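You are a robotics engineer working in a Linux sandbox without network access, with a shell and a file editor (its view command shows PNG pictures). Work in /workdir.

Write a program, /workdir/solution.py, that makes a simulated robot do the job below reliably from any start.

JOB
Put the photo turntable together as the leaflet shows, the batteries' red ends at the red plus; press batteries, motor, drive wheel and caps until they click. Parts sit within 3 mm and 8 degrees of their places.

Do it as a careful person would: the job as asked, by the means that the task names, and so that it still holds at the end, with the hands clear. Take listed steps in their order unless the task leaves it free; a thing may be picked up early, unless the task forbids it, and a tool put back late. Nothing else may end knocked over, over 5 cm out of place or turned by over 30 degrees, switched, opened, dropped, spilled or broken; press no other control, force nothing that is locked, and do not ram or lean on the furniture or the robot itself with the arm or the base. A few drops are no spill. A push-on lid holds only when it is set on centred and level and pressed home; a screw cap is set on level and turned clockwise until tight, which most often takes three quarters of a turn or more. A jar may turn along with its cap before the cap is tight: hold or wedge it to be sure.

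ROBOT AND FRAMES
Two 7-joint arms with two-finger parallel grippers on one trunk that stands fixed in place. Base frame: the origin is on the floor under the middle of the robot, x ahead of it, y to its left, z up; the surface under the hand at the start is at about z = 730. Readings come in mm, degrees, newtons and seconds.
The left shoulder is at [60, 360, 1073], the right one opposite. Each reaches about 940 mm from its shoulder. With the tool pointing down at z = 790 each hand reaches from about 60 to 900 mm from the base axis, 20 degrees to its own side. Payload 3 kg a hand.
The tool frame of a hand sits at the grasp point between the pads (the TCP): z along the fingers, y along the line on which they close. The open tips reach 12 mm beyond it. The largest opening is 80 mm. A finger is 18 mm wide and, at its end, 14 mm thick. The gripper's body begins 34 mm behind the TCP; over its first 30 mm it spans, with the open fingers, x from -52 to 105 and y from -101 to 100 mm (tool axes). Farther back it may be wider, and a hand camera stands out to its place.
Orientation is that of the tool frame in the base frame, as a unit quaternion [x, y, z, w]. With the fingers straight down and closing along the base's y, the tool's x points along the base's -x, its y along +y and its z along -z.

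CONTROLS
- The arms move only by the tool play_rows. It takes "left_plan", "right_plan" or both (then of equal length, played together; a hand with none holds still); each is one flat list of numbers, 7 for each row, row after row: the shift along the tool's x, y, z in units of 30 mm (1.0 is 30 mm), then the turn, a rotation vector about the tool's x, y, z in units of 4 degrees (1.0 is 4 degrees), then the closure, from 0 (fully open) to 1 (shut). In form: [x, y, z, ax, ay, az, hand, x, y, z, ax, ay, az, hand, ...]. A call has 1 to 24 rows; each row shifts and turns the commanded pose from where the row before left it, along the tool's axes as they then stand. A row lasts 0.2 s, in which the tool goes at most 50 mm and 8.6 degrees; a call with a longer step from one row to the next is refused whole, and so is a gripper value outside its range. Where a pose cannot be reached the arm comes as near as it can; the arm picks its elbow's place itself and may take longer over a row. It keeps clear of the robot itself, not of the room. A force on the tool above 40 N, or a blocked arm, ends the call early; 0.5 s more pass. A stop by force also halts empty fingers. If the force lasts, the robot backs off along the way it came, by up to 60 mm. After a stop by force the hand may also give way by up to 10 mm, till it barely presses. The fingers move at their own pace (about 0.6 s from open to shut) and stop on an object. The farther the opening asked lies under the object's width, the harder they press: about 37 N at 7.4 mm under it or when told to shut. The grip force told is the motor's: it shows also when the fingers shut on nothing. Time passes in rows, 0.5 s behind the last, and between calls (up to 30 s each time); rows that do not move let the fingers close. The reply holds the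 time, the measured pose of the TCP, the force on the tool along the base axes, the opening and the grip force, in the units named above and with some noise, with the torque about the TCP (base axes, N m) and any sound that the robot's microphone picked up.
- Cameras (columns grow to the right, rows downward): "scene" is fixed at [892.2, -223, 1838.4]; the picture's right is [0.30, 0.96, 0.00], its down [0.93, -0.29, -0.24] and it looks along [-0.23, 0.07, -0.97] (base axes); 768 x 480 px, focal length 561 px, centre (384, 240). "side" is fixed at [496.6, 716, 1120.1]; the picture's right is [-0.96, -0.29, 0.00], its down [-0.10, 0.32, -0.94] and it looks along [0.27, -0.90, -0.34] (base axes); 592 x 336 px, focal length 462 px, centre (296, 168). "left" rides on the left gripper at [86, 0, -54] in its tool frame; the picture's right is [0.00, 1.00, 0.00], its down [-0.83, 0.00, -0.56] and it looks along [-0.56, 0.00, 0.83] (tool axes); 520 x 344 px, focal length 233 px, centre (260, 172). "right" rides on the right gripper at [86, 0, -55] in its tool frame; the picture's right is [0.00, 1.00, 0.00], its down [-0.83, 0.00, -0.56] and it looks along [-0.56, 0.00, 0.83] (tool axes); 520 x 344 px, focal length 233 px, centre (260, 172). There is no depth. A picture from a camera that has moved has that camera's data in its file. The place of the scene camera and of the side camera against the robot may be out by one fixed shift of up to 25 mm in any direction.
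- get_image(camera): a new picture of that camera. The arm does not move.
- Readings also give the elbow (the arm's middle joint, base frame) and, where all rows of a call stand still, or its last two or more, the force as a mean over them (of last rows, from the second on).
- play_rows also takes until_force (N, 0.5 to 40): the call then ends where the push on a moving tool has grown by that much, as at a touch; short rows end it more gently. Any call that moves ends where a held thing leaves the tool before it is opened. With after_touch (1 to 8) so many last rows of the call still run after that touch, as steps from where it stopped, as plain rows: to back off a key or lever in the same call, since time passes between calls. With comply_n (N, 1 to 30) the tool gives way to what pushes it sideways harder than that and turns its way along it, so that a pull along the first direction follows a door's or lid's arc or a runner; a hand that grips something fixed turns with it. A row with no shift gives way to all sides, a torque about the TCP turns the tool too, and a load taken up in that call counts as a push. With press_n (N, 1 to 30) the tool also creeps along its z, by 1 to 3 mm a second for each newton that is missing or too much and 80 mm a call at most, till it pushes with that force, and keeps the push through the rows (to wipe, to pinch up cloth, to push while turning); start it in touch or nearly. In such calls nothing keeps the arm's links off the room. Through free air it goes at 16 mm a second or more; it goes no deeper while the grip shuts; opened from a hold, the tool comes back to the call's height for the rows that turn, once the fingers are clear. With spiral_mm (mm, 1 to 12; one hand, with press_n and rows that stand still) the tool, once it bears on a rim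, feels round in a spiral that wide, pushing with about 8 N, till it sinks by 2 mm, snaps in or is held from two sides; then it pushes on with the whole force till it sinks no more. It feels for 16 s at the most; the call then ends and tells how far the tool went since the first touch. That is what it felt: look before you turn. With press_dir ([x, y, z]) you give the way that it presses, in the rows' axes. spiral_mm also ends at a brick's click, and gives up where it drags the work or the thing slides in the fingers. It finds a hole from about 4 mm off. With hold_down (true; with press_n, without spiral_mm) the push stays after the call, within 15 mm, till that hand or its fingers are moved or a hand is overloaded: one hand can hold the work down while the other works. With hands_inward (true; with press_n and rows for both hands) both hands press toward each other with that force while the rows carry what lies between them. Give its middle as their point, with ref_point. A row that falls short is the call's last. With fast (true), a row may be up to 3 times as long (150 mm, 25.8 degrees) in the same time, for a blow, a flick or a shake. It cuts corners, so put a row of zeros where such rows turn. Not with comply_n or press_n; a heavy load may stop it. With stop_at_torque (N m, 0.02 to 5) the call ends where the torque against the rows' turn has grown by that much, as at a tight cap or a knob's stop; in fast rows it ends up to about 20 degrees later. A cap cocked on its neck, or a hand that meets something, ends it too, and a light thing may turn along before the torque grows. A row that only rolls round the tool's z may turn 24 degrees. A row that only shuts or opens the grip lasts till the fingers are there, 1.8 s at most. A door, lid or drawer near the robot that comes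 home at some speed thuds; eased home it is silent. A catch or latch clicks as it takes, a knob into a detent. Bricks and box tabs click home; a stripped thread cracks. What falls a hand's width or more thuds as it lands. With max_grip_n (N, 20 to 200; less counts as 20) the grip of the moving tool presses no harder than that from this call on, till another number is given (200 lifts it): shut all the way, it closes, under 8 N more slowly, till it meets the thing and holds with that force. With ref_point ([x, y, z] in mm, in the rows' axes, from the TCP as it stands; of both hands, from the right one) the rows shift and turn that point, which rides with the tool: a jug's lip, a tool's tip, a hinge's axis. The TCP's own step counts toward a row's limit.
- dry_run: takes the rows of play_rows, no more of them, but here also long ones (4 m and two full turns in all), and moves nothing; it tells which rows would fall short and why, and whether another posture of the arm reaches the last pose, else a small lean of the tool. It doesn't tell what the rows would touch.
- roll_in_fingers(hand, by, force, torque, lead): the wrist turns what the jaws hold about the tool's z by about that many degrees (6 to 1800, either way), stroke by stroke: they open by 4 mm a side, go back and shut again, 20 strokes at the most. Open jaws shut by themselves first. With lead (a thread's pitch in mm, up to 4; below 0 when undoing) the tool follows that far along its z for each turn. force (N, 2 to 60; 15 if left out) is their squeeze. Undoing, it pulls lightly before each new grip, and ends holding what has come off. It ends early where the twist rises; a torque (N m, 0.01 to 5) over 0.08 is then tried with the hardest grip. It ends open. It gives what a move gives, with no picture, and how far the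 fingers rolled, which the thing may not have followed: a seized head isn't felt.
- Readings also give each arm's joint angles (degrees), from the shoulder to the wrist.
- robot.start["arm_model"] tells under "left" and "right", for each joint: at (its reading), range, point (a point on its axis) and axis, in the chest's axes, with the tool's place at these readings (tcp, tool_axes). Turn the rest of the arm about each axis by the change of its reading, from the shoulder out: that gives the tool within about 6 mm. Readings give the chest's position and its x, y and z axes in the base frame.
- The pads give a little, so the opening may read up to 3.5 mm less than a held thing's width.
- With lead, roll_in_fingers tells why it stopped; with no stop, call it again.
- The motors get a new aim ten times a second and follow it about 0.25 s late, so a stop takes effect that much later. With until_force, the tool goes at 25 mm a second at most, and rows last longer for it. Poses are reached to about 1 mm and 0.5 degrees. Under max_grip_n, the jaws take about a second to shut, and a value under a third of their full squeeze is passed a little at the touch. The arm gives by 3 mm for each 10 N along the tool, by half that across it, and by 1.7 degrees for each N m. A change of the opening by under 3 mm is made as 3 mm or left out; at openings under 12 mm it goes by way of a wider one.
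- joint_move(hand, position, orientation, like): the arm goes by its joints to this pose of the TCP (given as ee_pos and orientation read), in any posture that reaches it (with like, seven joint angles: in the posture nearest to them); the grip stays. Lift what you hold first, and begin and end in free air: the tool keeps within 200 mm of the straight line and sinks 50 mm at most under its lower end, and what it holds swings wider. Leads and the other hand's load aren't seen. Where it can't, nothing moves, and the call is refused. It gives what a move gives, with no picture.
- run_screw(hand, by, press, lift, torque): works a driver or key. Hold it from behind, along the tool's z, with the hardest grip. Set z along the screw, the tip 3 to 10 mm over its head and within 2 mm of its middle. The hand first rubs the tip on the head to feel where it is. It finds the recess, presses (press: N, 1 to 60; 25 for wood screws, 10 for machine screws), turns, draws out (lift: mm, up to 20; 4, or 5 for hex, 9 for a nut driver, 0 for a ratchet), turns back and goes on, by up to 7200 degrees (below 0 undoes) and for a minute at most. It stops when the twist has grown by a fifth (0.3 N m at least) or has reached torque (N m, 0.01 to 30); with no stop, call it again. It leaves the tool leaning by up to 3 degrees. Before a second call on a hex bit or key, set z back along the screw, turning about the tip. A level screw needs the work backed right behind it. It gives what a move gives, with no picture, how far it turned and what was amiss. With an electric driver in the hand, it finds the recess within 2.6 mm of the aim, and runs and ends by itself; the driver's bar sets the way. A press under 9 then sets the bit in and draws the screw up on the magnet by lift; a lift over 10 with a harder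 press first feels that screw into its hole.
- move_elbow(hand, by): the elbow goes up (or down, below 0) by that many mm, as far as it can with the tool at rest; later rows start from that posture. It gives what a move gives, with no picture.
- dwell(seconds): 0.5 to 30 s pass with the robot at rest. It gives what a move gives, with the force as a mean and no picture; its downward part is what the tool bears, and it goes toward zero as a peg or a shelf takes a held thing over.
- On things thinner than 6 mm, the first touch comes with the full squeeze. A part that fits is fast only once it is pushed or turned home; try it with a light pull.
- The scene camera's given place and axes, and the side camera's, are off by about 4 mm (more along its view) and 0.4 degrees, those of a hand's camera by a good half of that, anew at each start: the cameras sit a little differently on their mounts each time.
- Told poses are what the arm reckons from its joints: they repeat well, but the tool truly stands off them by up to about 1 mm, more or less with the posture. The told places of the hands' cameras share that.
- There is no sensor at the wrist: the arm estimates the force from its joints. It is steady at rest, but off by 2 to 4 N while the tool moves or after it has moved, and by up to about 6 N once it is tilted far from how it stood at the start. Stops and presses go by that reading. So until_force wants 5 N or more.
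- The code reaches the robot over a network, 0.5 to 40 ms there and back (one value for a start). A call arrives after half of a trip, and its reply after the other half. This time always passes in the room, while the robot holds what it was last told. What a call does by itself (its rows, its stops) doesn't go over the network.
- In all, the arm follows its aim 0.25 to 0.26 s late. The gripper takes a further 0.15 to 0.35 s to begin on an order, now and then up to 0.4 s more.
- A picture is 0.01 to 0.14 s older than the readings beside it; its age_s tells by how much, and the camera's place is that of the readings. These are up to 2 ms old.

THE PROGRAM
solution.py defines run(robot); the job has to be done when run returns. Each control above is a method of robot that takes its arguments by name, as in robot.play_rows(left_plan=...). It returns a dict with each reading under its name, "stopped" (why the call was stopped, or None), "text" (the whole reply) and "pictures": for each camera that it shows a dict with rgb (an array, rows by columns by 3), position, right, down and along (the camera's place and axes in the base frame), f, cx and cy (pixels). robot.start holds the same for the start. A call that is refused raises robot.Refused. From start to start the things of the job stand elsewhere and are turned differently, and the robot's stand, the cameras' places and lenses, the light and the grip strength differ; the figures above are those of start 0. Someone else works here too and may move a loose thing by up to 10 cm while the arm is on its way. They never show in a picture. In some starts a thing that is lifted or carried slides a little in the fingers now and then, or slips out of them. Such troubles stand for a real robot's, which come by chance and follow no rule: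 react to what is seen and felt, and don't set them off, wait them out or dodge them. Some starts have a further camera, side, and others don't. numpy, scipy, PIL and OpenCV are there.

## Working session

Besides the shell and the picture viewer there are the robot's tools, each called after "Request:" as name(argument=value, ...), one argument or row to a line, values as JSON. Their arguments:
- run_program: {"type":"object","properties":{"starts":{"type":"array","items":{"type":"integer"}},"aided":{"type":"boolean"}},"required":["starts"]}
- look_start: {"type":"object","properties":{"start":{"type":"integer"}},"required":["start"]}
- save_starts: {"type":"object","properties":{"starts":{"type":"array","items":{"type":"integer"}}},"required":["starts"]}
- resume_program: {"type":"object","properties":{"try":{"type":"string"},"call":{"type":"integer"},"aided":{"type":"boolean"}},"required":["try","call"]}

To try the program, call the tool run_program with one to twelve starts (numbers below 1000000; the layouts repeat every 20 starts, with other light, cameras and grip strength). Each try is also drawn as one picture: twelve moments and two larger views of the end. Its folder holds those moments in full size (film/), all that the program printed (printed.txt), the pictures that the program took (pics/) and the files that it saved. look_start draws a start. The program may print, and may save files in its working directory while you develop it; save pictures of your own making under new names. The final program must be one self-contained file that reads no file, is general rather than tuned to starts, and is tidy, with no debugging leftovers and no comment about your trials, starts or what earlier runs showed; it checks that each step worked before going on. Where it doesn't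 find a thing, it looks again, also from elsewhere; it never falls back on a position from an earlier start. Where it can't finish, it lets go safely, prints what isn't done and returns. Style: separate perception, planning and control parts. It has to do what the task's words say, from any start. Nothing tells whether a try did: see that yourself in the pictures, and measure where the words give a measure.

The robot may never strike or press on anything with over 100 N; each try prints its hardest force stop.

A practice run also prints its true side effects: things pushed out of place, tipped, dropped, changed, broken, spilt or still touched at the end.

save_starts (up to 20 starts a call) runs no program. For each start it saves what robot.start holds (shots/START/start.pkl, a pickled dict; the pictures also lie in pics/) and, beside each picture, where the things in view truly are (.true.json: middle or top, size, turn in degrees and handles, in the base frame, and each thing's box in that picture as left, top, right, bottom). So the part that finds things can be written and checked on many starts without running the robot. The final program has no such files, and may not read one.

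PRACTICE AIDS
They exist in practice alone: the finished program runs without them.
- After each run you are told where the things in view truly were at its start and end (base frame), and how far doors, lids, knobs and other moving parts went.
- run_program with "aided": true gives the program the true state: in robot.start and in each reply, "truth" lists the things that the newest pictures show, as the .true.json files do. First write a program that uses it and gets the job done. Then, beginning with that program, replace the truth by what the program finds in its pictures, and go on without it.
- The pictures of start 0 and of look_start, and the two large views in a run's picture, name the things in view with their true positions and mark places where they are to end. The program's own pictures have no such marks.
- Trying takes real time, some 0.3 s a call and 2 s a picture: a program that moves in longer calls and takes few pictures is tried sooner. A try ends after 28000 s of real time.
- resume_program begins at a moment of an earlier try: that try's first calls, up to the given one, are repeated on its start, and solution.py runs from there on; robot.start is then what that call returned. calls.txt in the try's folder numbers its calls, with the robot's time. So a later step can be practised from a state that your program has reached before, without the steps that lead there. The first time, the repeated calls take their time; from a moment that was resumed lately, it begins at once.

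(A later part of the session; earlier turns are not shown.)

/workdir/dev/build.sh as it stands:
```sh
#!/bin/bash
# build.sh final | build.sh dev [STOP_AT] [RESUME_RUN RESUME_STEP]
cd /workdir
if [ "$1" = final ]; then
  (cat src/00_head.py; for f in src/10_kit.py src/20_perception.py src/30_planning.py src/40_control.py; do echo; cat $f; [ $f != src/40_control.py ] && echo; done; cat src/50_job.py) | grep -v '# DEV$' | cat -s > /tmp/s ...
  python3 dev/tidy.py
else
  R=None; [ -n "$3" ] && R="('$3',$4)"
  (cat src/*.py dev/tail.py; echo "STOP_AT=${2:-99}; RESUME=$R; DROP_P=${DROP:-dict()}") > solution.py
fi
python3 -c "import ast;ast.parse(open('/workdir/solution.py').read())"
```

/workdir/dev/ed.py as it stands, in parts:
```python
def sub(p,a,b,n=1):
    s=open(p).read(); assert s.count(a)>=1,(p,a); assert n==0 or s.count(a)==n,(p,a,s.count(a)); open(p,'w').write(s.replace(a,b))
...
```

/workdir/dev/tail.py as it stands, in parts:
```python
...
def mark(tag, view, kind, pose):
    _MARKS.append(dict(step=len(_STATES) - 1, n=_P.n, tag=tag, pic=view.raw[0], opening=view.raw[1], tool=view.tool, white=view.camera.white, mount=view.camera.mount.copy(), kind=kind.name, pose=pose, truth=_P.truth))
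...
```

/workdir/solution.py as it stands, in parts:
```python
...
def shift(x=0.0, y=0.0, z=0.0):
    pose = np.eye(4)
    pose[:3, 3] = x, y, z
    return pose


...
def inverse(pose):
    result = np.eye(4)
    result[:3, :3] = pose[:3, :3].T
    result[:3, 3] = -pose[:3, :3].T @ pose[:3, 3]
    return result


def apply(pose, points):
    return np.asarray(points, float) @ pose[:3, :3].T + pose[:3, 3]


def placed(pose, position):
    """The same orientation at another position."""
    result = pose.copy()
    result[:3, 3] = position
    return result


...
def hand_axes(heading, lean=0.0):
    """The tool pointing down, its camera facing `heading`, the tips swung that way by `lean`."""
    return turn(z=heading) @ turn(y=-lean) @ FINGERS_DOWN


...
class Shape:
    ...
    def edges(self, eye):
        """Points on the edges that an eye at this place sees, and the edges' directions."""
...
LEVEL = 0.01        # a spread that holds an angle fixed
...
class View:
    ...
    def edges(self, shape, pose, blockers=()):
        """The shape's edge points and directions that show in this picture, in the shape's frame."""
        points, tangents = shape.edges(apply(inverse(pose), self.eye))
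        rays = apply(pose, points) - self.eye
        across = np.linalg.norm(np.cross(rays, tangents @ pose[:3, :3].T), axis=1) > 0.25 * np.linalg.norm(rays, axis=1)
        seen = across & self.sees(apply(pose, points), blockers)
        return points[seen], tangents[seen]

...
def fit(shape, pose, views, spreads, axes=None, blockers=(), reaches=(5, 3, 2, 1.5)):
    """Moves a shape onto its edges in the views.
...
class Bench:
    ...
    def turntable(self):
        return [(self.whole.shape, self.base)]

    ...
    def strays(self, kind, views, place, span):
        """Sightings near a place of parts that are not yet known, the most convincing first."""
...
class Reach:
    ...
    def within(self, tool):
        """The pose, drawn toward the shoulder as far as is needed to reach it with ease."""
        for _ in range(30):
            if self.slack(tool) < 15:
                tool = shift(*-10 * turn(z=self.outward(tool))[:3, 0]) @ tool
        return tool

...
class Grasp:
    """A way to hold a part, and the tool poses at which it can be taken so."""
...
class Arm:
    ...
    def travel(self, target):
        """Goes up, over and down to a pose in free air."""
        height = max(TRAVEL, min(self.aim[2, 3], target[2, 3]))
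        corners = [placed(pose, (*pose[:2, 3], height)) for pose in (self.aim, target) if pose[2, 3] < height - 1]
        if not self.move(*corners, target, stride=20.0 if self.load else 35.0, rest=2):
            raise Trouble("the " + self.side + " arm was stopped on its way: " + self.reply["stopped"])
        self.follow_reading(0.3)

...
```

```bash
cd /workdir && sed -n 1136,1560p solution.py
```

```text
# ----------------------------------------------------------------------------
# Planning
# ----------------------------------------------------------------------------

FULL_OPENING = 80.0
TIP = 12.0             # the finger tips reach this far beyond the TCP
TRAVEL = TABLE + 100   # at this height of the TCP a held part clears the turntable
PLAY = 1.8             # between each finger and a part that it has let go
ENOUGH_ROOM = 2.5
ROLLS = (0, 8, -8, 15, -15)
SLIGHT_LEANS = (0, 4, -4, 8, -8)
LEAN_RANGE = (-45, 15)  # beyond it the palm would touch the table
ALL_LEANS = SLIGHT_LEANS + (-14, -20, -25, -30, -35, -40, -45)


class Reach:
    """Which tool poses an arm can take."""

    def __init__(self, start, side):
        model = start["arm_model"][side]
        points, axes = np.array(model["point"]), np.array(model["axis"])
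        self.shoulder = points[1] + start["chest position"]
        self.length = np.linalg.norm(points[3] - points[1]) + np.linalg.norm(points[4] - points[3])
        self.wrist_back = (model["tcp"] - points[4]) @ np.array(model["tool_axes"])[2]
        self.wrist_aside = np.linalg.norm(np.cross(points[6] - points[4], axes[6]))
        tool = np.eye(4)
        tool[:3, :3] = np.array(model["tool_axes"]).T
        low, high = model["range"][6]
        self.middle_twist = (heading_and_tilt(tool)[0] - bearing(model["tcp"] - points[1])
                             + np.sign(axes[6][2]) * ((low + high) / 2 - model["at"][6]))
        self.twist_range = (high - low) / 2

    def slack(self, tool):
        """How far the arm is from being stretched out."""
        offset = tool[:3, 3] - self.wrist_back * tool[:3, 2] - self.shoulder
        along = offset @ tool[:3, 2]
        aside = np.linalg.norm(offset - along * tool[:3, 2]) - self.wrist_aside
        return self.length - math.hypot(along, aside)

    def outward(self, pose):
        return bearing(pose[:3, 3] - self.shoulder)

    def twist(self, tool):
        """The last joint's angle from the middle of its range."""
        return wrap(heading_and_tilt(tool)[0] - self.outward(tool) - self.middle_twist)

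    def unwound(self, tool):
        """The tool's heading, counted on within the wrist's range, and its tilt."""
        return self.outward(tool) + self.middle_twist + self.twist(tool), heading_and_tilt(tool)[1]

    def allows(self, tool, slack=5.0):
        return self.slack(tool) >= slack and abs(self.twist(tool)) <= self.twist_range - 8

    def within(self, tool):
        """The pose, drawn toward the shoulder as far as is needed to reach it with ease."""
        for _ in range(30):
            if self.slack(tool) < 15:
                tool = shift(*-10 * turn(z=self.outward(tool))[:3, 0]) @ tool
        return tool

    def strain(self, tool):
        """A cost that grows as the arm nears its limits."""
        return 0.1 * max(0.0, 20.0 - self.slack(tool)) + (self.twist(tool) / self.twist_range) ** 2


def finger_points(opening):
    """Points on the fingers' outsides, in the tool frame."""
    return np.array([[x, side * (opening / 2 + share * thickness), z]
                     for z, thickness in ((12, 14), (8, 14), (4, 14), (0, 14), (-4, 14), (-8, 14),
                                          (-12, 18), (-16, 22), (-21, 26), (-27, 32))
                     for x in (-9, -4.5, 0, 4.5, 9) for share in (0, 0.33, 0.67, 1) for side in (-1, 1)])


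PALM_POINTS = np.array([[x, y, -34.0] for x in np.linspace(-52, 105, 21) for y in np.linspace(-100, 100, 26)])


def room(tool, opening, obstacles, floor):
    """The least distance between the hand and the obstacles, given as (shape, pose)."""
    fingers, palm = apply(tool, finger_points(opening)), apply(tool, PALM_POINTS)
    points = np.vstack([fingers, palm[palm[:, 2] < TRAVEL - 30]])
    to_leaflet = WORK_AREA[1] + 0.6 * (palm[:, 2] - TABLE) - palm[:, 0]
    return min([palm[:, 2].min() - floor - 5, to_leaflet.min()]
               + [shape.distance(apply(inverse(pose), points)) for shape, pose in obstacles if gap(pose, tool) < 280])


def bump(tool, opening, obstacles):
    """Whatever has stopped the finger tips, as (shape, pose); most likely it is where they come near known things."""
    tips = [point for point in finger_points(opening) if point[2] == TIP]
    near = [point for point in tips
            if min(shape.distance(apply(inverse(pose) @ tool, [point])) for shape, pose in obstacles) < 2.5]
    return Shape(*[Block((x - 2, x + 2), (y - 2, y + 2), (TIP - 2, 35), edges="") for x, y, _ in near or tips]), tool


def holding(grip, lean=0.0, flip=0.0):
    """The part's pose in the tool frame; a leaning hand keeps its lower corner at the grip."""
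    beyond = np.clip(lean / 6.0, -grip.width / 4, grip.width / 4)
    tips = shift(*grip.point) @ turn(z=grip.spin + flip) @ turn(x=180 * grip.from_below)
    tips = tips @ shift(beyond, 0, 9 * math.sin(math.radians(abs(lean))))
    return inverse(tips @ hand_axes(0, lean) @ shift(z=-TIP))


def symmetries(kind, rolls=(0,)):
    """The turns of a part that make no difference."""
    return [turn(z=spin) @ turn(x=roll) for spin in np.arange(0, 360, kind.period or 15)
            for roll in (rolls if kind.lying else (0,))]


@dataclass
class Approach:
    """A tool pose at which a part is taken or left."""
    tool: np.ndarray
    opening: float
    room: float
    cost: float


def best_approach(reach, tools, openings, obstacles, floor=TABLE):
    """The reachable tool pose with the most room and the least strain, or None."""
    best = None
    costs = [(reach.strain(tool) + 0.04 * angle_between(tool[:3, 2], -UP)
              + 0.02 * (apply(tool, PALM_POINTS)[:, 0].max() - tool[0, 3]), tool)
             for tool in tools if reach.allows(tool) and steepness(tool[:3, 1]) < 20 and tool[2, 2] < -0.6]
    for cost, tool in sorted(costs, key=lambda entry: entry[0]):
        for index, opening in enumerate(openings):
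            if best and cost + index >= best.cost:
                break
            if apply(tool, finger_points(opening))[:, 2].min() < floor:
                continue
            spare = room(tool, opening, obstacles, floor)
            total = cost + index + 4 * max(0.0, ENOUGH_ROOM - spare)
            if best is None or total < best.cost:
                best = Approach(tool, opening, spare, total)
    return best


@dataclass
class Grasp:
    """A way to hold a part, and the tool poses at which it can be taken so."""
    grip: Grip
    hold: np.ndarray  # the part's pose in the tool frame
    tools: list
    cost: float


def set_grasps(part, grip, leans, cost=0.0):
    """The grasps with one of the grips that go with the part's kind."""
    kind = part.kind
    poses = [part.pose @ same for same in symmetries(kind, ROLLS if part.askew else (0,))]
    for lean, flip in product(leans, (0, 180) if kind.period or grip.point[:2] != (0, 0) else (0,)):
        hold = holding(grip, lean, flip)
        yield Grasp(grip, hold, [pose @ inverse(hold) for pose in poses], cost + 0.3 * abs(lean))


def building_grasps(part):
    """For building a part in, the hand stays nearly upright and uses the first grip."""
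    return set_grasps(part, part.kind.grips[0], SLIGHT_LEANS)


def moving_grasps(part):
    for grip in part.kind.grips:
        if not grip.from_below:
            yield from set_grasps(part, grip, ALL_LEANS, 0.02 * grip.spin + 0.1 * grip.point[2])


def passing_grasps(part):
    """For passing a part that lies upside down to the other hand."""
    for grip in part.kind.grips:
        if grip.from_below:
            yield from set_grasps(part, grip, SLIGHT_LEANS + (-20, -30))


def righting_axes(hold, share=1.0):
    """The hand's orientation that brings a held part nearest to upright, using a share of how far it can lean."""
    up = hold[:3, 2]
    lean, roll = -np.degrees([math.atan2(up[0], -up[2]), math.asin(np.clip(up[1], -1, 1))])
    return hand_axes(0, np.clip(lean, *np.multiply(LEAN_RANGE, share))) @ turn(x=share * np.clip(roll, -15, 15))


def pinches(part):
    """Grasps from any side, for a small part that lies awkwardly; those cost more from which it may twist out."""
    first = bearing(part.pose[:3, 0 if part.kind.period else 2])
    points = apply(part.pose, part.kind.hull) - part.middle
    wobbles = np.array([turn(*angle * axis)[:3, 1] for axis in np.eye(3)[::2] for angle in (-25, -10, 10, 25)]).T
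    asides = [aside for aside in range(-15, 16, 5) if abs(aside) <= 0.6 * part.kind.radius]
    for heading, lean in product(range(0, 360, 15), (0, 15, 24, -15, -30)) if part.kind not in BROAD else ():
        axes = hand_axes(first + heading, lean)
        local, attitude = points @ axes[:3, :3], inverse(axes) @ part.pose
        tilt = part.kind.tilt(righting_axes(attitude) @ attitude)
        for aside, depth in product(asides, (6, 3, 0, -3, -6)):
            between = local[np.abs(local[:, 0] - aside) < 9]
            pinched, deeper = between[between[:, 2] < depth - 1], between[between[:, 2] < depth + 2]
            if len(pinched) and np.ptp(pinched[:, 2]) > 2 and np.ptp(pinched[:, 1]) < FULL_OPENING - 10:
                width = np.ptp(pinched[:, 1])
                tips = shift(*part.middle) @ axes @ shift(aside, pinched[:, 1].min() + width / 2, depth)
                unsteady = np.ptp(deeper[:, 1]) - min(width, np.ptp(pinched @ wobbles, axis=0).min())
                tool = tips @ shift(z=-TIP)
                grip = Grip(tuple(apply(inverse(part.pose), tips[:3, 3])), width, margins=(4, 2))
                yield Grasp(grip, inverse(tool) @ part.pose, [tool],
                            3 * min(unsteady, 4) + 0.3 * abs(aside) + 0.6 * (6 - depth) + 0.4 * min(tilt, 45) + 0.1 * tilt)


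def plan_take(reach, part, grasp, obstacles):
    floor, grip = part.kind.bottom(part.pose), grasp.grip
    if floor > TRAY_FLOOR + 2:
        floor = TRAY_FLOOR + 0.5
    approach = best_approach(reach, grasp.tools, [grip.width + 2 * margin for margin in grip.margins], obstacles, floor)
    if approach and approach.room > -0.5 and room(approach.tool, grip.width + 1, obstacles, floor) > -1:
        return approach
    return None


def plan_seating(reach, part, seat, grip, hold, obstacles):
    tools = [seat @ same @ inverse(hold) for same in symmetries(part.kind, ROLLS)]
    return best_approach(reach, tools, [grip.width + 2 * PLAY], obstacles)


def plan_leave(reach, part, place, grip, hold, obstacles):
    """Leaves a part as upright as the hand can lean; it rights itself from a small tilt."""
    kind = part.kind
    middle, floor = shift(*apply(hold, kind.middle)), kind.bottom(place)
    for share in (1.0, 0.85, 0.5) if part.askew else (1.0,):
        upright = middle @ swing(hold[:3, 2], righting_axes(hold, share)[2, :3]) @ inverse(middle) @ hold
        spins = [turn(z=spin) for spin in range(0, 360, 15)] if part.askew else symmetries(kind)
        tools = [place @ spin @ inverse(upright) for spin in spins]
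        tools = [above(tool, floor - kind.bottom(tool @ hold)) for tool in tools]
        approach = best_approach(reach, tools, [grip.width + 2 * PLAY], obstacles, floor - 1.5)
        if approach and approach.room > 0.5:
            approach.cost += 30 * (1 - share)
            return approach
    return None


@dataclass
class Carry:
    """How an arm takes a part so that it can leave it at a given place."""
    grasp: Grasp
    take: Approach
    cost: float


def plan_carry(reach, part, place, obstacles, grasps):
    """The best carry with one of the grasps that this function offers, or None."""
    best, plan_end = None, {building_grasps: plan_seating, passing_grasps: None}.get(grasps, plan_leave)
    for grasp in sorted(grasps(part), key=lambda grasp: grasp.cost):
        least = best.cost if best else np.inf
        if grasp.cost >= least or (best and grasps is pinches and grasp.cost > best.grasp.cost + 5):
            break
        take = plan_take(reach, part, grasp, obstacles)
        if take and grasp.cost + take.cost < least:
            end = plan_end(reach, part, place, grasp.grip, grasp.hold, obstacles) if plan_end else take
            if end and grasp.cost + take.cost + end.cost < least:
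                best = Carry(grasp, take, grasp.cost + take.cost + end.cost)
    return best


def plan_draw(reach, base, steps):
    """The gap between two forks that faces the robot, as a frame with x inward, and how far
    the base must come that way for the arm to reach every seat with ease."""
    front = min((base @ turn(z=angle) for angle in range(0, 360, 60)), key=lambda frame: abs(bearing(frame[:3, 0])))
    for distance in range(0, 150, 5):
        tools = [placed(FINGERS_DOWN, (base @ step.seat)[:3, 3] - distance * front[:3, 0] + TIP * UP) for step in steps]
        if min(map(reach.slack, tools)) >= 25:
            break
    return front, distance


def free_spots(part, start, builder, bench):
    """Bare places near `start`, best first, from which the building arm could take a part with ease."""
    kind, positions, reaches = part.kind, bench.bare[:, :3], bench.bare[:, 3]
    obstacles, in_the_way = bench.obstacles(but=part), bench.in_the_way(part)
    nearest = min(pose[0, 3] for _, pose in obstacles)
    merit = (np.minimum(reaches, kind.radius + 15) - 0.03 * np.linalg.norm(positions - start[:3, 3], axis=1)
             - np.maximum(0.0, nearest - 30 - positions[:, 0]))
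    rim = np.array([turn(z=angle)[:3, 0] * kind.radius * share for angle in range(0, 360, 8) for share in (0.5, 1)])
    tried = []
    for position in positions[np.argsort(-merit)]:
        spot = shift(*position) @ shift(z=kind.rest)
        if len(tried) > 200:
            break
        if any(gap(spot, other) < 12 for other in tried):
            continue
        tried.append(spot)
        if any(shape.distance(apply(inverse(pose) @ spot, rim + 4 * UP)) < 10 for shape, pose in obstacles):
            continue
        for spin in range(0, int(kind.period) or 1, 180):
            moved = Sighting(kind, spot @ turn(z=spin), 1.0)
            take = plan_take(builder, moved, next(building_grasps(moved)), in_the_way)
            if take and take.cost < 4 and builder.slack(take.tool) > 20:
                yield moved.pose


# ----------------------------------------------------------------------------
# Control
# ----------------------------------------------------------------------------

MOST_ROWS = 24


@dataclass
class Load:
    """A part in the fingers."""
    part: Sighting    # as it lay before it was lifted
    grip: Grip
    hold: np.ndarray  # its pose in the tool frame


class Arm:
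    """One arm with its gripper and hand camera."""

    def __init__(self, robot, side):
        self.robot, self.side = robot, side
        self.reply = robot.start
        self.aim = self.pose
        self.closure = 0.0
        self.reach = Reach(robot.start, side)
        picture = robot.start["pictures"][side]
        self.camera = Camera(inverse(self.pose) @ camera_pose(picture), table_colour(picture))
        self.posture = self.joints
        self.load = None
        self.clicked = False

    @property
    def pose(self):
        pose = shift(*self.reply[self.side + "_ee_pos"])
        pose[:3, :3] = Rotation.from_quat(self.reply[self.side + "_orientation"]).as_matrix()
        return pose

    @property
    def opening(self):
        return self.reply[self.side + "_gripper_width"]

    @property
    def joints(self):
        return [float(angle) for angle in self.reply[self.side + "_joint angles"]]

    @property
    def wound_up(self):
        """Whether the first and third joints have crept far round against each other."""
        return abs(self.joints[2] - self.posture[2]) > 70

    def holds(self, grip):
        return abs(self.opening - grip.width) < 4

    def picture(self):
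        return self.robot.get_image(camera=self.side)["pictures"][self.side]

    def look(self):
        """A view from the hand's camera, taken at rest."""
        return View(self.picture(), self.camera, self.pose, self.opening)

    def set_opening(self, opening):
        self.closure = 1.0 - min(opening, FULL_OPENING) / FULL_OPENING
        self.play([self.aim])

    def move(self, *waypoints, stride=35.0, rest=1, **options):
        """Goes through the waypoints in straight lines; False if the robot stopped early."""
        poses = []
        for target in waypoints:
            poses += self.line(poses[-1] if poses else self.aim, target, stride)
        poses += poses[-1:] * rest
        return all(self.play(poses[first:first + MOST_ROWS], **options) for first in range(0, len(poses), MOST_ROWS))

    def travel(self, target):
        """Goes up, over and down to a pose in free air."""
        height = max(TRAVEL, min(self.aim[2, 3], target[2, 3]))
        corners = [placed(pose, (*pose[:2, 3], height)) for pose in (self.aim, target) if pose[2, 3] < height - 1]
        if not self.move(*corners, target, stride=20.0 if self.load else 35.0, rest=2):
            raise Trouble("the " + self.side + " arm was stopped on its way: " + self.reply["stopped"])
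        self.follow_reading(0.3)

    def unwind(self):
        """Takes up the first posture again; there must be free air all round the hand."""
        self.call(self.robot.joint_move, hand=self.side, position=self.reply[self.side + "_ee_pos"],
                  orientation=self.reply[self.side + "_orientation"], like=self.posture)
        self.aim = self.pose

    def rise(self, height):
        self.move(above(self.aim, height), stride=8)

    def line(self, start, end, stride):
        """Poses from start to end; the wrist turns the way that its range allows."""
        (heading0, tilt0), (heading1, tilt1) = self.reach.unwound(start), self.reach.unwound(end)
        length = np.linalg.norm(end[:3, 3] - start[:3, 3])
        angle = abs(heading1 - heading0) + np.linalg.norm(tilt1 - tilt0)
        count = max(1, math.ceil(length / stride), math.ceil(angle / 8.0))
        return [placed(turn(*tilt0 + (tilt1 - tilt0) * t) @ hand_axes(heading0 + (heading1 - heading0) * t),
                       start[:3, 3] + (end[:3, 3] - start[:3, 3]) * t)
                for t in np.arange(1, count + 1) / count]

    def call(self, control, **arguments):
        try:
            self.reply = control(**arguments)
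        except self.robot.Refused as refusal:
            raise Trouble("a move was refused: " + str(refusal)) from refusal

    def play(self, poses, **options):
        rows, previous = [], self.aim
        for pose in poses:
            step = inverse(previous) @ pose
            rows += [*step[:3, 3] / 30.0, *rotation_vector(step) / 4.0, self.closure]
            previous = pose
        self.call(self.robot.play_rows, **{self.side + "_plan": [float(v) for v in rows]}, **options)
        self.clicked |= any(sound in self.reply["text"].partition("heard:")[2] for sound in ("snap", "click"))
        stopped = self.reply["stopped"] is not None
        self.aim = nearest_on([self.aim, *poses], self.pose) if stopped else previous
        if stopped and "commanded pose is now the measured one" in self.reply["stopped"]:
            self.aim = self.pose
        if "press_n" in options:
            self.aim = placed(self.aim, (*self.aim[:2, 3], self.pose[2, 3]))
        if self.load and not self.holds(self.load.grip):
            name, self.load = self.load.part.kind.name, None
            raise Lost("the " + name + " slipped out of the fingers", self.pose)
        return not stopped

    def follow_reading(self, share):
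        """Rows start from the commanded pose, which is not told; in free air the readings scatter round it."""
        error = inverse(self.aim) @ self.pose
        if np.linalg.norm(error[:3, 3]) > 4.0:
            share = 1.0
        self.aim = self.aim @ shift(*share * error[:3, 3]) @ turn(*share * rotation_vector(error))

    def home_in(self, target, steps=3):
        """Comes down to a pose in short steps, each of which corrects a share of what the readings show."""
        for remaining in range(steps - 1, -1, -1):
            self.follow_reading(0.4)
```

```bash
cd /workdir && sed -n 1560,1992p solution.py
```

```text
            self.follow_reading(0.4)
            self.move(above(target, 1.5 * remaining), stride=8.0, rest=0)

    def press_until_click(self):
        """Presses straight down, harder and harder, until a click is heard."""
        for push in (12, 20, 28):
            self.move(self.aim, rest=6, press_n=push, press_dir=[float(v) for v in -self.aim[2, :3]])
            if self.clicked:
                return

    def let_go(self):
        """Opens just enough to free the load, and rises clear of it."""
        width, self.load = self.load.grip.width, None
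        self.set_opening(width + 2 * PLAY)
        self.rise(25)
        self.follow_reading(1.0)


# ----------------------------------------------------------------------------
# The job
# ----------------------------------------------------------------------------

PARKING = {"left": (520, 430, 980), "right": (520, -480, 980)}
MEETING = {"left": shift(640, 0, 950) @ turn(x=-90) @ hand_axes(0), "right": shift(640, 0, 950) @ hand_axes(90, 90)}
SURVEY = ((670, -220, 975), (670, -480, 975), (670, 150, 975))
SEARCH_AREAS = [np.array([x, y, TABLE]) for x in (665, 815) for y in range(-650, 260, 225)]
WIDE_SPAN, CLOSE_SPAN = 120, 14
CALIBRATION_VIEWS = ((0, 0, 0), (-90, 0, 0), (0, 18, 25), (90, 0, 0), (180, -25, 0), (180, 0, 0))
PROBES = ((0, 0), (0.7, 0), (-0.7, 0), (0, 0.6), (0, -0.6), (1.4, 0), (-1.4, 0), (0.7, 0.6), (-0.7, -0.6))
ATTEMPTS = 12


def overhead(pose):
    return placed(pose, (*pose[:2, 3], TRAVEL))


class Builder:
    """Carries out the leaflet's steps."""

    def __init__(self, robot):
        self.arms = {side: Arm(robot, side) for side in ("left", "right")}
        self.left, self.right = self.arms.values()
        self.bench = Bench()
        self.steps = leaflet()
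        self.lost_at = None  # where the wanted part went missing
        self.base_in_doubt = True

    def park(self, arm):
        place = placed(FINGERS_DOWN, PARKING[arm.side])
        if gap(arm.aim, place) > 10:
            arm.travel(place)

    def other(self, arm):
        return self.left if arm is self.right else self.right

    def take_turn(self, arm):
        """Clears the work place for one arm, and sees that it can move freely."""
        self.park(self.other(arm))
        if arm.wound_up:
            self.park(arm)
            arm.unwind()

    def go_above(self, position, inward=0, short=0.0):
        """Brings the nearer hand, wide open and turned inward, to a place for a view, or a little short of it."""
        arm = self.left if position[1] > 20 else self.right
        self.take_turn(arm)
        arm.travel(arm.reach.within(placed(hand_axes(inward if arm is self.right else -inward), position) @ shift(short)))
        if arm.closure:
            arm.set_opening(FULL_OPENING)
        return arm

    def persist(self, action, *arguments):
        """Tries an action again and again, setting things in order after each failure."""
        troubles = []
        while len(troubles) < ATTEMPTS and sum(isinstance(trouble, NotFound) for trouble in troubles) < 2:
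            try:
                if troubles:
                    self.free_hands()
                return action(*arguments)
            except Trouble as trouble:
                print("Trying again, as", trouble)
                troubles.append(trouble)
                if isinstance(trouble, Lost):
                    self.lost_at = trouble.place
        raise troubles[-1]

    # Getting ready

    def first_look(self):
        """Sets both cameras' colours, finds the base, and corrects the right camera's height by it."""
        for position in SURVEY[::-2]:
            arm = self.go_above(position)
            arm.camera.white = table_colour(arm.picture())
        for position in (SURVEY[0], (600, -120, 1000), (600, -350, 1000)):
            view = self.go_above(position).look()
            excess = self.bench.find_base(view)
            if excess is not None:
                view.camera.mount = inverse(view.tool) @ above(view.pose, -excess)
                return
        raise Trouble("the base was not found")

    def relocate_base(self):
        """Looks at the base from above, and from higher up if it is not where it was."""
        for height in (TRAVEL + 40, TRAVEL + 150):
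            x, y = self.bench.base[:2, 3]
            view = self.go_above((min(x - 50, 760), min(y, 0), height)).look()
            if self.bench.follow_base(view, span=12) or self.bench.find_base(view) is not None:
                return
        raise Trouble("the base was not found")

    def draw_base_near(self):
        """Hooks the base by its rim and draws it into the right arm's reach."""
        arm, bench = self.right, self.bench
        for _ in range(4):
            self.relocate_base()
            front, distance = plan_draw(arm.reach, bench.base, self.steps[len(bench.built):])
            if distance <= 10 or any(step.kind in BROAD for step in bench.built):
                self.base_in_doubt = False
                return
            hook = front @ shift(-70, 0, 17 + TIP) @ FINGERS_DOWN
            arm.set_opening(0)
            arm.travel(above(hook, 25))
            if bench.follow_base(arm.look()) and gap(front, bench.base) < 4 and arm.move(hook, until_force=10):
                arm.move(hook @ shift(distance + 9), stride=6, until_force=15)
                arm.move(arm.aim @ shift(-4))
                bench.base = shift(*-distance * front[:3, 0]) @ bench.base
        raise Trouble("the base could not be drawn near")

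    def calibrate(self, arm, tools, spreads):
        """Finds how an arm's camera sits from views of the base; returns the base's pose and the views."""
        self.take_turn(arm)
        views = []
        for tool in tools:
            arm.travel(arm.reach.within(tool))
            views.append(arm.look())
        mount = arm.camera.mount
        base = calibrate(arm.camera, BASE, self.bench.base, views, spreads)
        if min(edge_match(BASE.shape, base, view) for view in views) < CONVINCING - 0.05:
            arm.camera.mount = mount
            raise Trouble("the base was not seen well")
        return base, views

    def prepare(self):
        """Gets the base within reach, calibrates both cameras on it and reads its plus marks."""
        bench = self.bench
        self.draw_base_near()
        tools = [placed(hand_axes(heading, lean), (*bench.base[:2, 3], TRAVEL + height))
                 for heading, lean, height in CALIBRATION_VIEWS]
        bench.base, views = self.calibrate(self.right, tools, (10, 10, 0.01, LEVEL, LEVEL, 5))
        self.steps = leaflet(bench.plus_sides(views))
        tools = [placed(hand_axes(heading), bench.base[:3, 3] + (-50, 100, 100)) for heading in (-45, -100)]
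        self.calibrate(self.left, tools, (0.5, 0.5, 0.01, LEVEL, LEVEL, 0.2))

    def survey(self):
        views = [self.go_above(position).look() for position in SURVEY[::-1]]
        for view in views:
            self.bench.scan(view)
        self.bench.rims = tray_rims(views)
        self.bench.bare = np.vstack([bare_places(view) for view in views])

    # Finding and taking a part

    def look_around(self, kind, place, span):
        """Searches round a place, from two sides, for a part that is not yet known."""
        position = (min(place[0], WORK_AREA[1] - 70), place[1], TRAVEL + 0.6 * span)
        views = [self.go_above(position, inward, 0.33 * span).look() for inward in (0, 90)]
        if self.bench.on_base(shift(*place)) and not self.bench.follow_base(views[0], span=12):
            self.base_in_doubt = True
        strays = self.bench.strays(kind, views, place, span)
        return strays

    def search_from(self, kind, start):
        """The best sighting of a part that is not yet known, or None; each glimpse is checked from close by."""
        found = []
        for place in [start, *sorted(SEARCH_AREAS, key=lambda area: np.linalg.norm(area - start))]:
            if found and np.linalg.norm((place - start)[:2]) > 200:
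                break
            for glimpse in self.look_around(kind, place, WIDE_SPAN)[:2]:
                found += [part for part in self.look_around(kind, glimpse.middle, CLOSE_SPAN)[:1]
                          if part.likeness > CONVINCING]
                if found and found[-1].unmistakable:
                    return found[-1]
        return max(found, key=lambda part: part.likeness, default=None)

    def find(self, kind):
        """A loose part of this kind; one that has gone missing comes first."""
        part = None
        if self.lost_at is not None or self.bench.best(kind) is None:
            part = self.search_from(kind, self.bench.base[:3, 3] if self.lost_at is None else self.lost_at)
            self.bench.loose += [part] if part else []
            self.lost_at = None
        if not part and self.bench.best(kind) is None:
            raise NotFound("the " + kind.name + " was not found")
        return part or self.bench.best(kind)

    def observe(self, arm, part, views, span):
        """Looks at a loose part again and brings its pose up to date."""
        views.append(arm.look())
        blockers = self.bench.obstacles(but=part)
        span = min(span, 3) if part.askew else span
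        pose = refine(part, track(part.kind, part.pose, views[-1], span, span, blockers), views, blockers)
        score = presence(part.kind.shape, pose, views[-1], blockers)
        if score < CONVINCING:
            self.bench.refute(part)
            raise Lost("the " + part.kind.name + " is not where it was", part.pose)
        part.pose = pose

    def plan(self, arm, part, place, grasps):
        carry = plan_carry(arm.reach, part, place, self.bench.in_the_way(part), grasps)
        if carry is None:
            raise Trouble("the fingers cannot get at the " + part.kind.name)
        return carry

    def take(self, arm, part, place, grasps):
        """Picks a part up in such a way that it can be left at this place."""
        kind, bench, views = part.kind, self.bench, []
        self.take_turn(arm)
        arm.travel(overhead(self.plan(arm, part, place, grasps).take.tool))
        self.observe(arm, part, views, 10)
        carry = self.plan(arm, part, place, grasps)
        grip, hold, opening = carry.grasp.grip, carry.grasp.hold, carry.take.opening
        part.pose = carry.take.tool @ hold
        arm.set_opening(opening)
        arm.travel(above(carry.take.tool, 22))
        self.observe(arm, part, views, 0)
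        tool = part.pose @ inverse(hold)
        arm.home_in(above(tool, 14), 2)
        if not arm.move(tool, stride=8, until_force=10) and arm.pose[2, 3] > tool[2, 3] + 1.5:
            bench.forget(part)
            bench.bumps.append(bump(arm.pose, opening, bench.obstacles()))
            raise Lost("the fingers met something beside the " + kind.name, part.pose)
        hold = inverse(arm.pose) @ part.pose
        arm.set_opening(0)
        bench.forget(part)
        if not arm.holds(grip):
            arm.set_opening(opening)
            bench.bumps.append(bump(arm.pose, opening, bench.obstacles()))
            raise Lost("the fingers did not close on the " + kind.name, part.pose)
        arm.load = Load(part, grip, shift(y=-apply(hold, grip.point)[1]) @ hold)
        self.right.clicked = False
        bench.bumps = []
        arm.move(above(arm.aim, 15), stride=8, rest=0)

    def check_hold(self, arm, view):
        """Measures how the load sits in the fingers; False if it has slid."""
        load = arm.load
        load.hold, firm = refine_held(load.part.kind, load.hold, view, self.bench.turntable())
        return firm

    def set_down(self, arm, places):
        """Leaves the load at the first of these places that the hand can get at."""
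        load, part, in_the_way = arm.load, arm.load.part, self.bench.in_the_way(arm.load.part)
        approaches = (plan_leave(arm.reach, part, place, load.grip, load.hold, in_the_way) for place in places)
        approach = next(filter(None, approaches), None)
        if approach is None:
            raise Trouble("there is no free place for the " + part.kind.name)
        floor = part.kind.bottom(approach.tool @ load.hold)
        self.take_turn(arm)
        arm.travel(above(approach.tool, 18))
        self.check_hold(arm, arm.look())
        tool = above(approach.tool, floor - part.kind.bottom(approach.tool @ load.hold))
        arm.move(above(tool, 12), rest=0)
        arm.move(above(tool, -2.5), stride=3, until_force=6)
        pose = arm.pose @ load.hold
        arm.let_go()
        if part.askew or part.kind.tilt(pose) > 12:
            raise Lost("the " + part.kind.name + " may have settled anyhow", pose)
        part.pose = pose if part.kind in BROAD else part.kind.levelled(pose)
        self.bench.loose.append(part)

    def turn_over(self, giver):
        """Passes the load to the other hand, which takes it by its other end and sets it down."""
        taker, load = self.other(giver), giver.load
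        kind, grip = load.part.kind, load.part.kind.grips[0]
        giver.travel(MEETING[giver.side] @ swing(load.hold[:3, 2], UP))
        pose = giver.pose @ load.hold
        tool = min((pose @ same @ inverse(holding(grip)) for same in symmetries(kind)),
                   key=lambda tool: angle_between(tool[:3, 0], MEETING[taker.side][:3, 0]))
        taker.set_opening(grip.width + 14)
        taker.travel(tool @ shift(z=-50))
        taker.move(tool @ shift(z=-1), stride=8, until_force=8)
        taker.set_opening(0)
        if not taker.holds(grip):
            taker.set_opening(FULL_OPENING)
            raise Trouble("the other hand did not get hold of the " + kind.name)
        giver.load, taker.load = None, Load(load.part, grip, holding(grip))
        load.part.askew = False
        giver.set_opening(FULL_OPENING)
        giver.move(giver.aim @ shift(z=-40))
        self.free_hands()

    def bring_near(self, part):
        """Moves a part to a bare place where the right hand can take it properly."""
        bench = self.bench
        arms = sorted(self.arms.values(), key=lambda arm: -arm.reach.slack(placed(FINGERS_DOWN, part.pose[:3, 3])))
        bench.bare = bare_places(self.go_above((620, 30 if arms[0] is self.left else -200, 980)).look())
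        spots = list(islice(free_spots(part, part.pose, self.right.reach, bench), 12))
        for grasps, arm, spot in product((passing_grasps, moving_grasps, pinches), arms, spots):
            part.askew |= grasps is pinches
            if plan_carry(arm.reach, part, spot, bench.in_the_way(part), grasps):
                self.take(arm, part, spot, grasps)
                return self.turn_over(arm) if grasps is passing_grasps else self.set_down(arm, [spot, *spots])
        bench.bumps = []
        bench.refute(part)
        raise Lost("the fingers cannot get at the " + part.kind.name, part.pose)

    def free_hands(self):
        """Lifts the hands clear, and sets down what one of them still holds."""
        for arm in self.arms.values():
            if arm.aim[2, 3] < TRAVEL - 25:
                arm.rise(25)
                arm.follow_reading(1.0)
            if arm.load:
                part = arm.load.part
                spots = free_spots(part, arm.aim, self.right.reach, self.bench)
                self.set_down(arm, chain([part.pose], spots) if part.kind in BROAD else chain(spots, [part.pose]))

    # Building a part in

    def aim_at(self, step):
        """Hovers over the seat and measures part and base; returns the part's seat as it is turned now."""
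        arm, bench, load = self.right, self.bench, self.right.load
        approach = plan_seating(arm.reach, load.part, above(bench.base @ step.seat, step.release), load.grip, load.hold,
                                bench.turntable())
        if approach is None:
            raise Trouble("the seat of the " + step.kind.name + " is out of reach")
        seat = inverse(bench.base) @ above(approach.tool, -step.release) @ load.hold
        arm.travel(above(approach.tool, step.entry - step.release + 8))
        view = arm.look()
        if not self.check_hold(arm, view):
            raise Trouble("the " + step.kind.name + " has slid in the fingers")
        if not bench.follow_base(view, [(step.kind.shape, view.tool @ load.hold)]):
            self.base_in_doubt = True
            raise Trouble("the base is not where it was")
        return seat

    def feel_in(self, step, seated):
        """Lowers the part into its guide; where it bears on the rim, lifts it and tries a little aside."""
        arm = self.right
        for index, (along, across) in enumerate(PROBES):
            target = seated @ shift(along, across)
            arm.home_in(above(target, step.entry + 1.5), 1 if index else 3)
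            arm.move(above(target, max(step.entry - 4, step.release - 0.5)), stride=2)
            if arm.pose[2, 3] - target[2, 3] < max(step.entry - 2.2, step.release + 0.8):
                return target
            arm.move(above(target, step.entry + 2), rest=0)
        raise Trouble("the " + step.kind.name + " did not go in")

    def press_with_tips(self, step):
        """Presses on a part in its seat with the shut fingers until it clicks."""
        arm, seat = self.right, self.bench.base @ step.seat
        tool = placed(hand_axes(heading_and_tilt(arm.aim)[0]), seat[:3, 3] + (step.kind.top + TIP) * UP)
        arm.move(overhead(tool))
        arm.set_opening(0)
        arm.travel(above(tool, 10))
        arm.move(above(tool, -1), stride=3, until_force=6)
        arm.press_until_click()
        arm.rise(35)
        arm.follow_reading(1.0)
        arm.set_opening(FULL_OPENING / 2)
        if not arm.clicked:
            raise Lost("the " + step.kind.name + " did not click", seat)

    def check_seat(self, step):
        arm, bench, kind = self.right, self.bench, step.kind
        view = arm.look()
        seat = bench.base @ step.seat
        pose = fit(kind.shape, seat, [view], (2, 2, 0.05, 0.2, 0.2, 3 if kind.period else LEVEL), blockers=bench.turntable())
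        score = presence(kind.shape, pose, view, bench.turntable())
        error = inverse(seat) @ pose
        if score < WORTH_A_LOOK or np.linalg.norm(error[:3, 3]) > 3:
            raise Lost("the " + kind.name + " is not in its place", seat)

    def insert(self, step):
        """Puts the load into its seat and lets go; returns the step with the seat turned as the part is."""
        arm, bench = self.right, self.bench
        step = replace(step, seat=self.aim_at(step))
        target = self.feel_in(step, bench.base @ step.seat @ inverse(arm.load.hold))
        pressed_in_hand = step.clicks and not step.release
        arm.move(above(target, -1 if pressed_in_hand else step.release), stride=3, until_force=8, rest=0)
        if pressed_in_hand:
            arm.press_until_click()
        if arm.pose[2, 3] > target[2, 3] + step.release + 2.5 and not arm.clicked:
            raise Trouble("the " + step.kind.name + " is stuck above its seat")
        arm.let_go()
        return step

    def build_in(self, step):
        arm, bench = self.right, self.bench
        part = self.find(step.kind)
        if self.base_in_doubt:
            self.draw_base_near()
        if bench.in_guide(step, part.pose):
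            bench.forget(part)
            if step.kind is CARRIER:
                step = replace(step, seat=turn(z=bearing((inverse(bench.base) @ part.pose)[:3, 0])) @ step.seat)
            arm.travel(overhead(placed(FINGERS_DOWN, part.pose[:3, 3])))
        else:
            seat = above(bench.base @ step.seat, step.release)
            if plan_carry(arm.reach, part, seat, bench.in_the_way(part), building_grasps) is None:
                self.bring_near(part)
            self.take(arm, part, seat, building_grasps)
            step = self.insert(step)
        if step.clicks and not arm.clicked:
            self.press_with_tips(step)
        self.check_seat(step)
        bench.add(step)
        arm.clicked = False

    def build(self):
        for stage in (self.first_look, self.prepare, self.survey):
            self.persist(stage)
        for step in self.steps:
            self.persist(self.build_in, step)

    def withdraw(self):
        self.free_hands()
        for arm in self.arms.values():
            self.park(arm)


def run(robot):
    builder = Builder(robot)
    try:
        builder.build()
        print("The turntable is put together.")
    except Trouble as trouble:
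        left_over = [step.kind.name for step in builder.steps[len(builder.bench.built):]]
        print("Giving up, as " + str(trouble) + ". Not built in: " + ", ".join(left_over) + ".")
    try:
        builder.persist(builder.withdraw)
    except Trouble as trouble:
        print("The hands could not be withdrawn, as", trouble)
```

```bash
cd /workdir && cat dev/ed.py && grep -n "strays = self.bench.strays" -A4 src/50_job.py && grep -n "shown = \[len" -B1 -A3 src/20_perception.py && grep -n "3 \* min(unsteady" -B2 -A1 src/30_planning.py && grep -n "arm.travel(arm.reach.within(placed(hand_axes(inward" src/50_job.py && grep -n "pose = fit(kind.shape, seat, \[view\]" src/50_job.py
```

```text
def sub(p,a,b,n=1):
    s=open(p).read(); assert s.count(a)>=1,(p,a); assert n==0 or s.count(a)==n,(p,a,s.count(a)); open(p,'w').write(s.replace(a,b))
def between(p,a,b,new):
    s=open(p).read(); i=s.index(a); j=s.index(b,i+1) if b else len(s); open(p,'w').write(s[:i]+new+s[j:])
H,K,P,L,C,J=['/workdir/src/'+f for f in ('00_head.py','10_kit.py','20_perception.py','30_planning.py','40_control.py','50_job.py')]
T='/workdir/dev/tail.py'
156:        strays = self.bench.strays(kind, views, place, span)
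157-        [mark('hunt' if span > 30 else 'close', view, kind, strays[0].pose if strays else shift(*place)) for view in views]  # DEV
158-        return strays
159-
160-    def search_from(self, kind, start):
428-            pose = pose @ turn(x=math.degrees(math.atan2(-pose[2, 1], pose[2, 2])))
429:        shown = [len(view.edges(kind.shape, pose, blockers)[0]) / len(kind.shape.edges(apply(inverse(pose), view.eye))[0])
430-                 for view in views]
431-        score = math.sqrt(np.prod([likeness(kind.shape, pose, view, blockers) for view in views]))
432-        score *= min(1.0, 1.6 * np.mean(shown)) * plausibility(kind, pose, blockers)
197-                grip = Grip(tuple(apply(inverse(part.pose), tips[:3, 3])), width, margins=(4, 2))
198-                yield Grasp(grip, inverse(tool) @ part.pose, [tool],
199:                            3 * min(unsteady, 4) + 0.3 * abs(aside) + 0.6 * (6 - depth) + 0.4 * min(tilt, 45) + 0.1 * tilt)
200-
52:        arm.travel(arm.reach.within(placed(hand_axes(inward if arm is self.right else -inward), position) @ shift(short)))
371:        pose = fit(kind.shape, seat, [view], (2, 2, 0.05, 0.2, 0.2, 3 if kind.period else LEVEL), blockers=bench.turntable())
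```

```bash
cd /workdir && python3 - <<'E'
exec(open('dev/ed.py').read())
sub(J,"""        strays = self.bench.strays(kind, views, place, span)
        [mark('hunt' if span > 30 else 'close', view, kind, strays[0].pose if strays else shift(*place)) for view in views]  # DEV
        return strays
""","""        strays = self.bench.strays(kind, views, place, span)  # DEV
        [mark('hunt' if span > 30 else 'close', view, kind, strays[0].pose if strays else shift(*place)) for view in views]  # DEV
        return strays  # DEV
        return self.bench.strays(kind, views, place, span)
""")
sub(P,"""        shown = [len(view.edges(kind.shape, pose, blockers)[0]) / len(kind.shape.edges(apply(inverse(pose), view.eye))[0])
                 for view in views]
""","""        shown = [len(view.edges(kind.shape, pose, blockers)[0])
                 / len(kind.shape.edges(apply(inverse(pose), view.eye))[0]) for view in views]
""")
sub(L,"""                yield Grasp(grip, inverse(tool) @ part.pose, [tool],
                            3 * min(unsteady, 4) + 0.3 * abs(aside) + 0.6 * (6 - depth) + 0.4 * min(tilt, 45) + 0.1 * tilt)
""","""                cost = 3 * min(unsteady, 4) + 0.3 * abs(aside) + 0.6 * (6 - depth) + 0.4 * min(tilt, 45) + 0.1 * tilt
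                yield Grasp(grip, inverse(tool) @ part.pose, [tool], cost)
""")
sub(J,"""        arm.travel(arm.reach.within(placed(hand_axes(inward if arm is self.right else -inward), position) @ shift(short)))
""","""        tool = placed(hand_axes(inward if arm is self.right else -inward), position) @ shift(short)
        arm.travel(arm.reach.within(tool))
""")
sub(J,"""        pose = fit(kind.shape, seat, [view], (2, 2, 0.05, 0.2, 0.2, 3 if kind.period else LEVEL), blockers=bench.turntable())
""","""        spreads = (2, 2, 0.05, 0.2, 0.2, 3 if kind.period else LEVEL)
        pose = fit(kind.shape, seat, [view], spreads, blockers=bench.turntable())
""")
E
dev/build.sh final && python3 -m pyflakes solution.py 2>&1 | head; cp solution.py dev/final_v6.py; cp -r src dev/src_v6b; grep -n "open(\|pickle\|truth\|DEV" solution.py
```

```text
python3.13: No module named pyflakes
```

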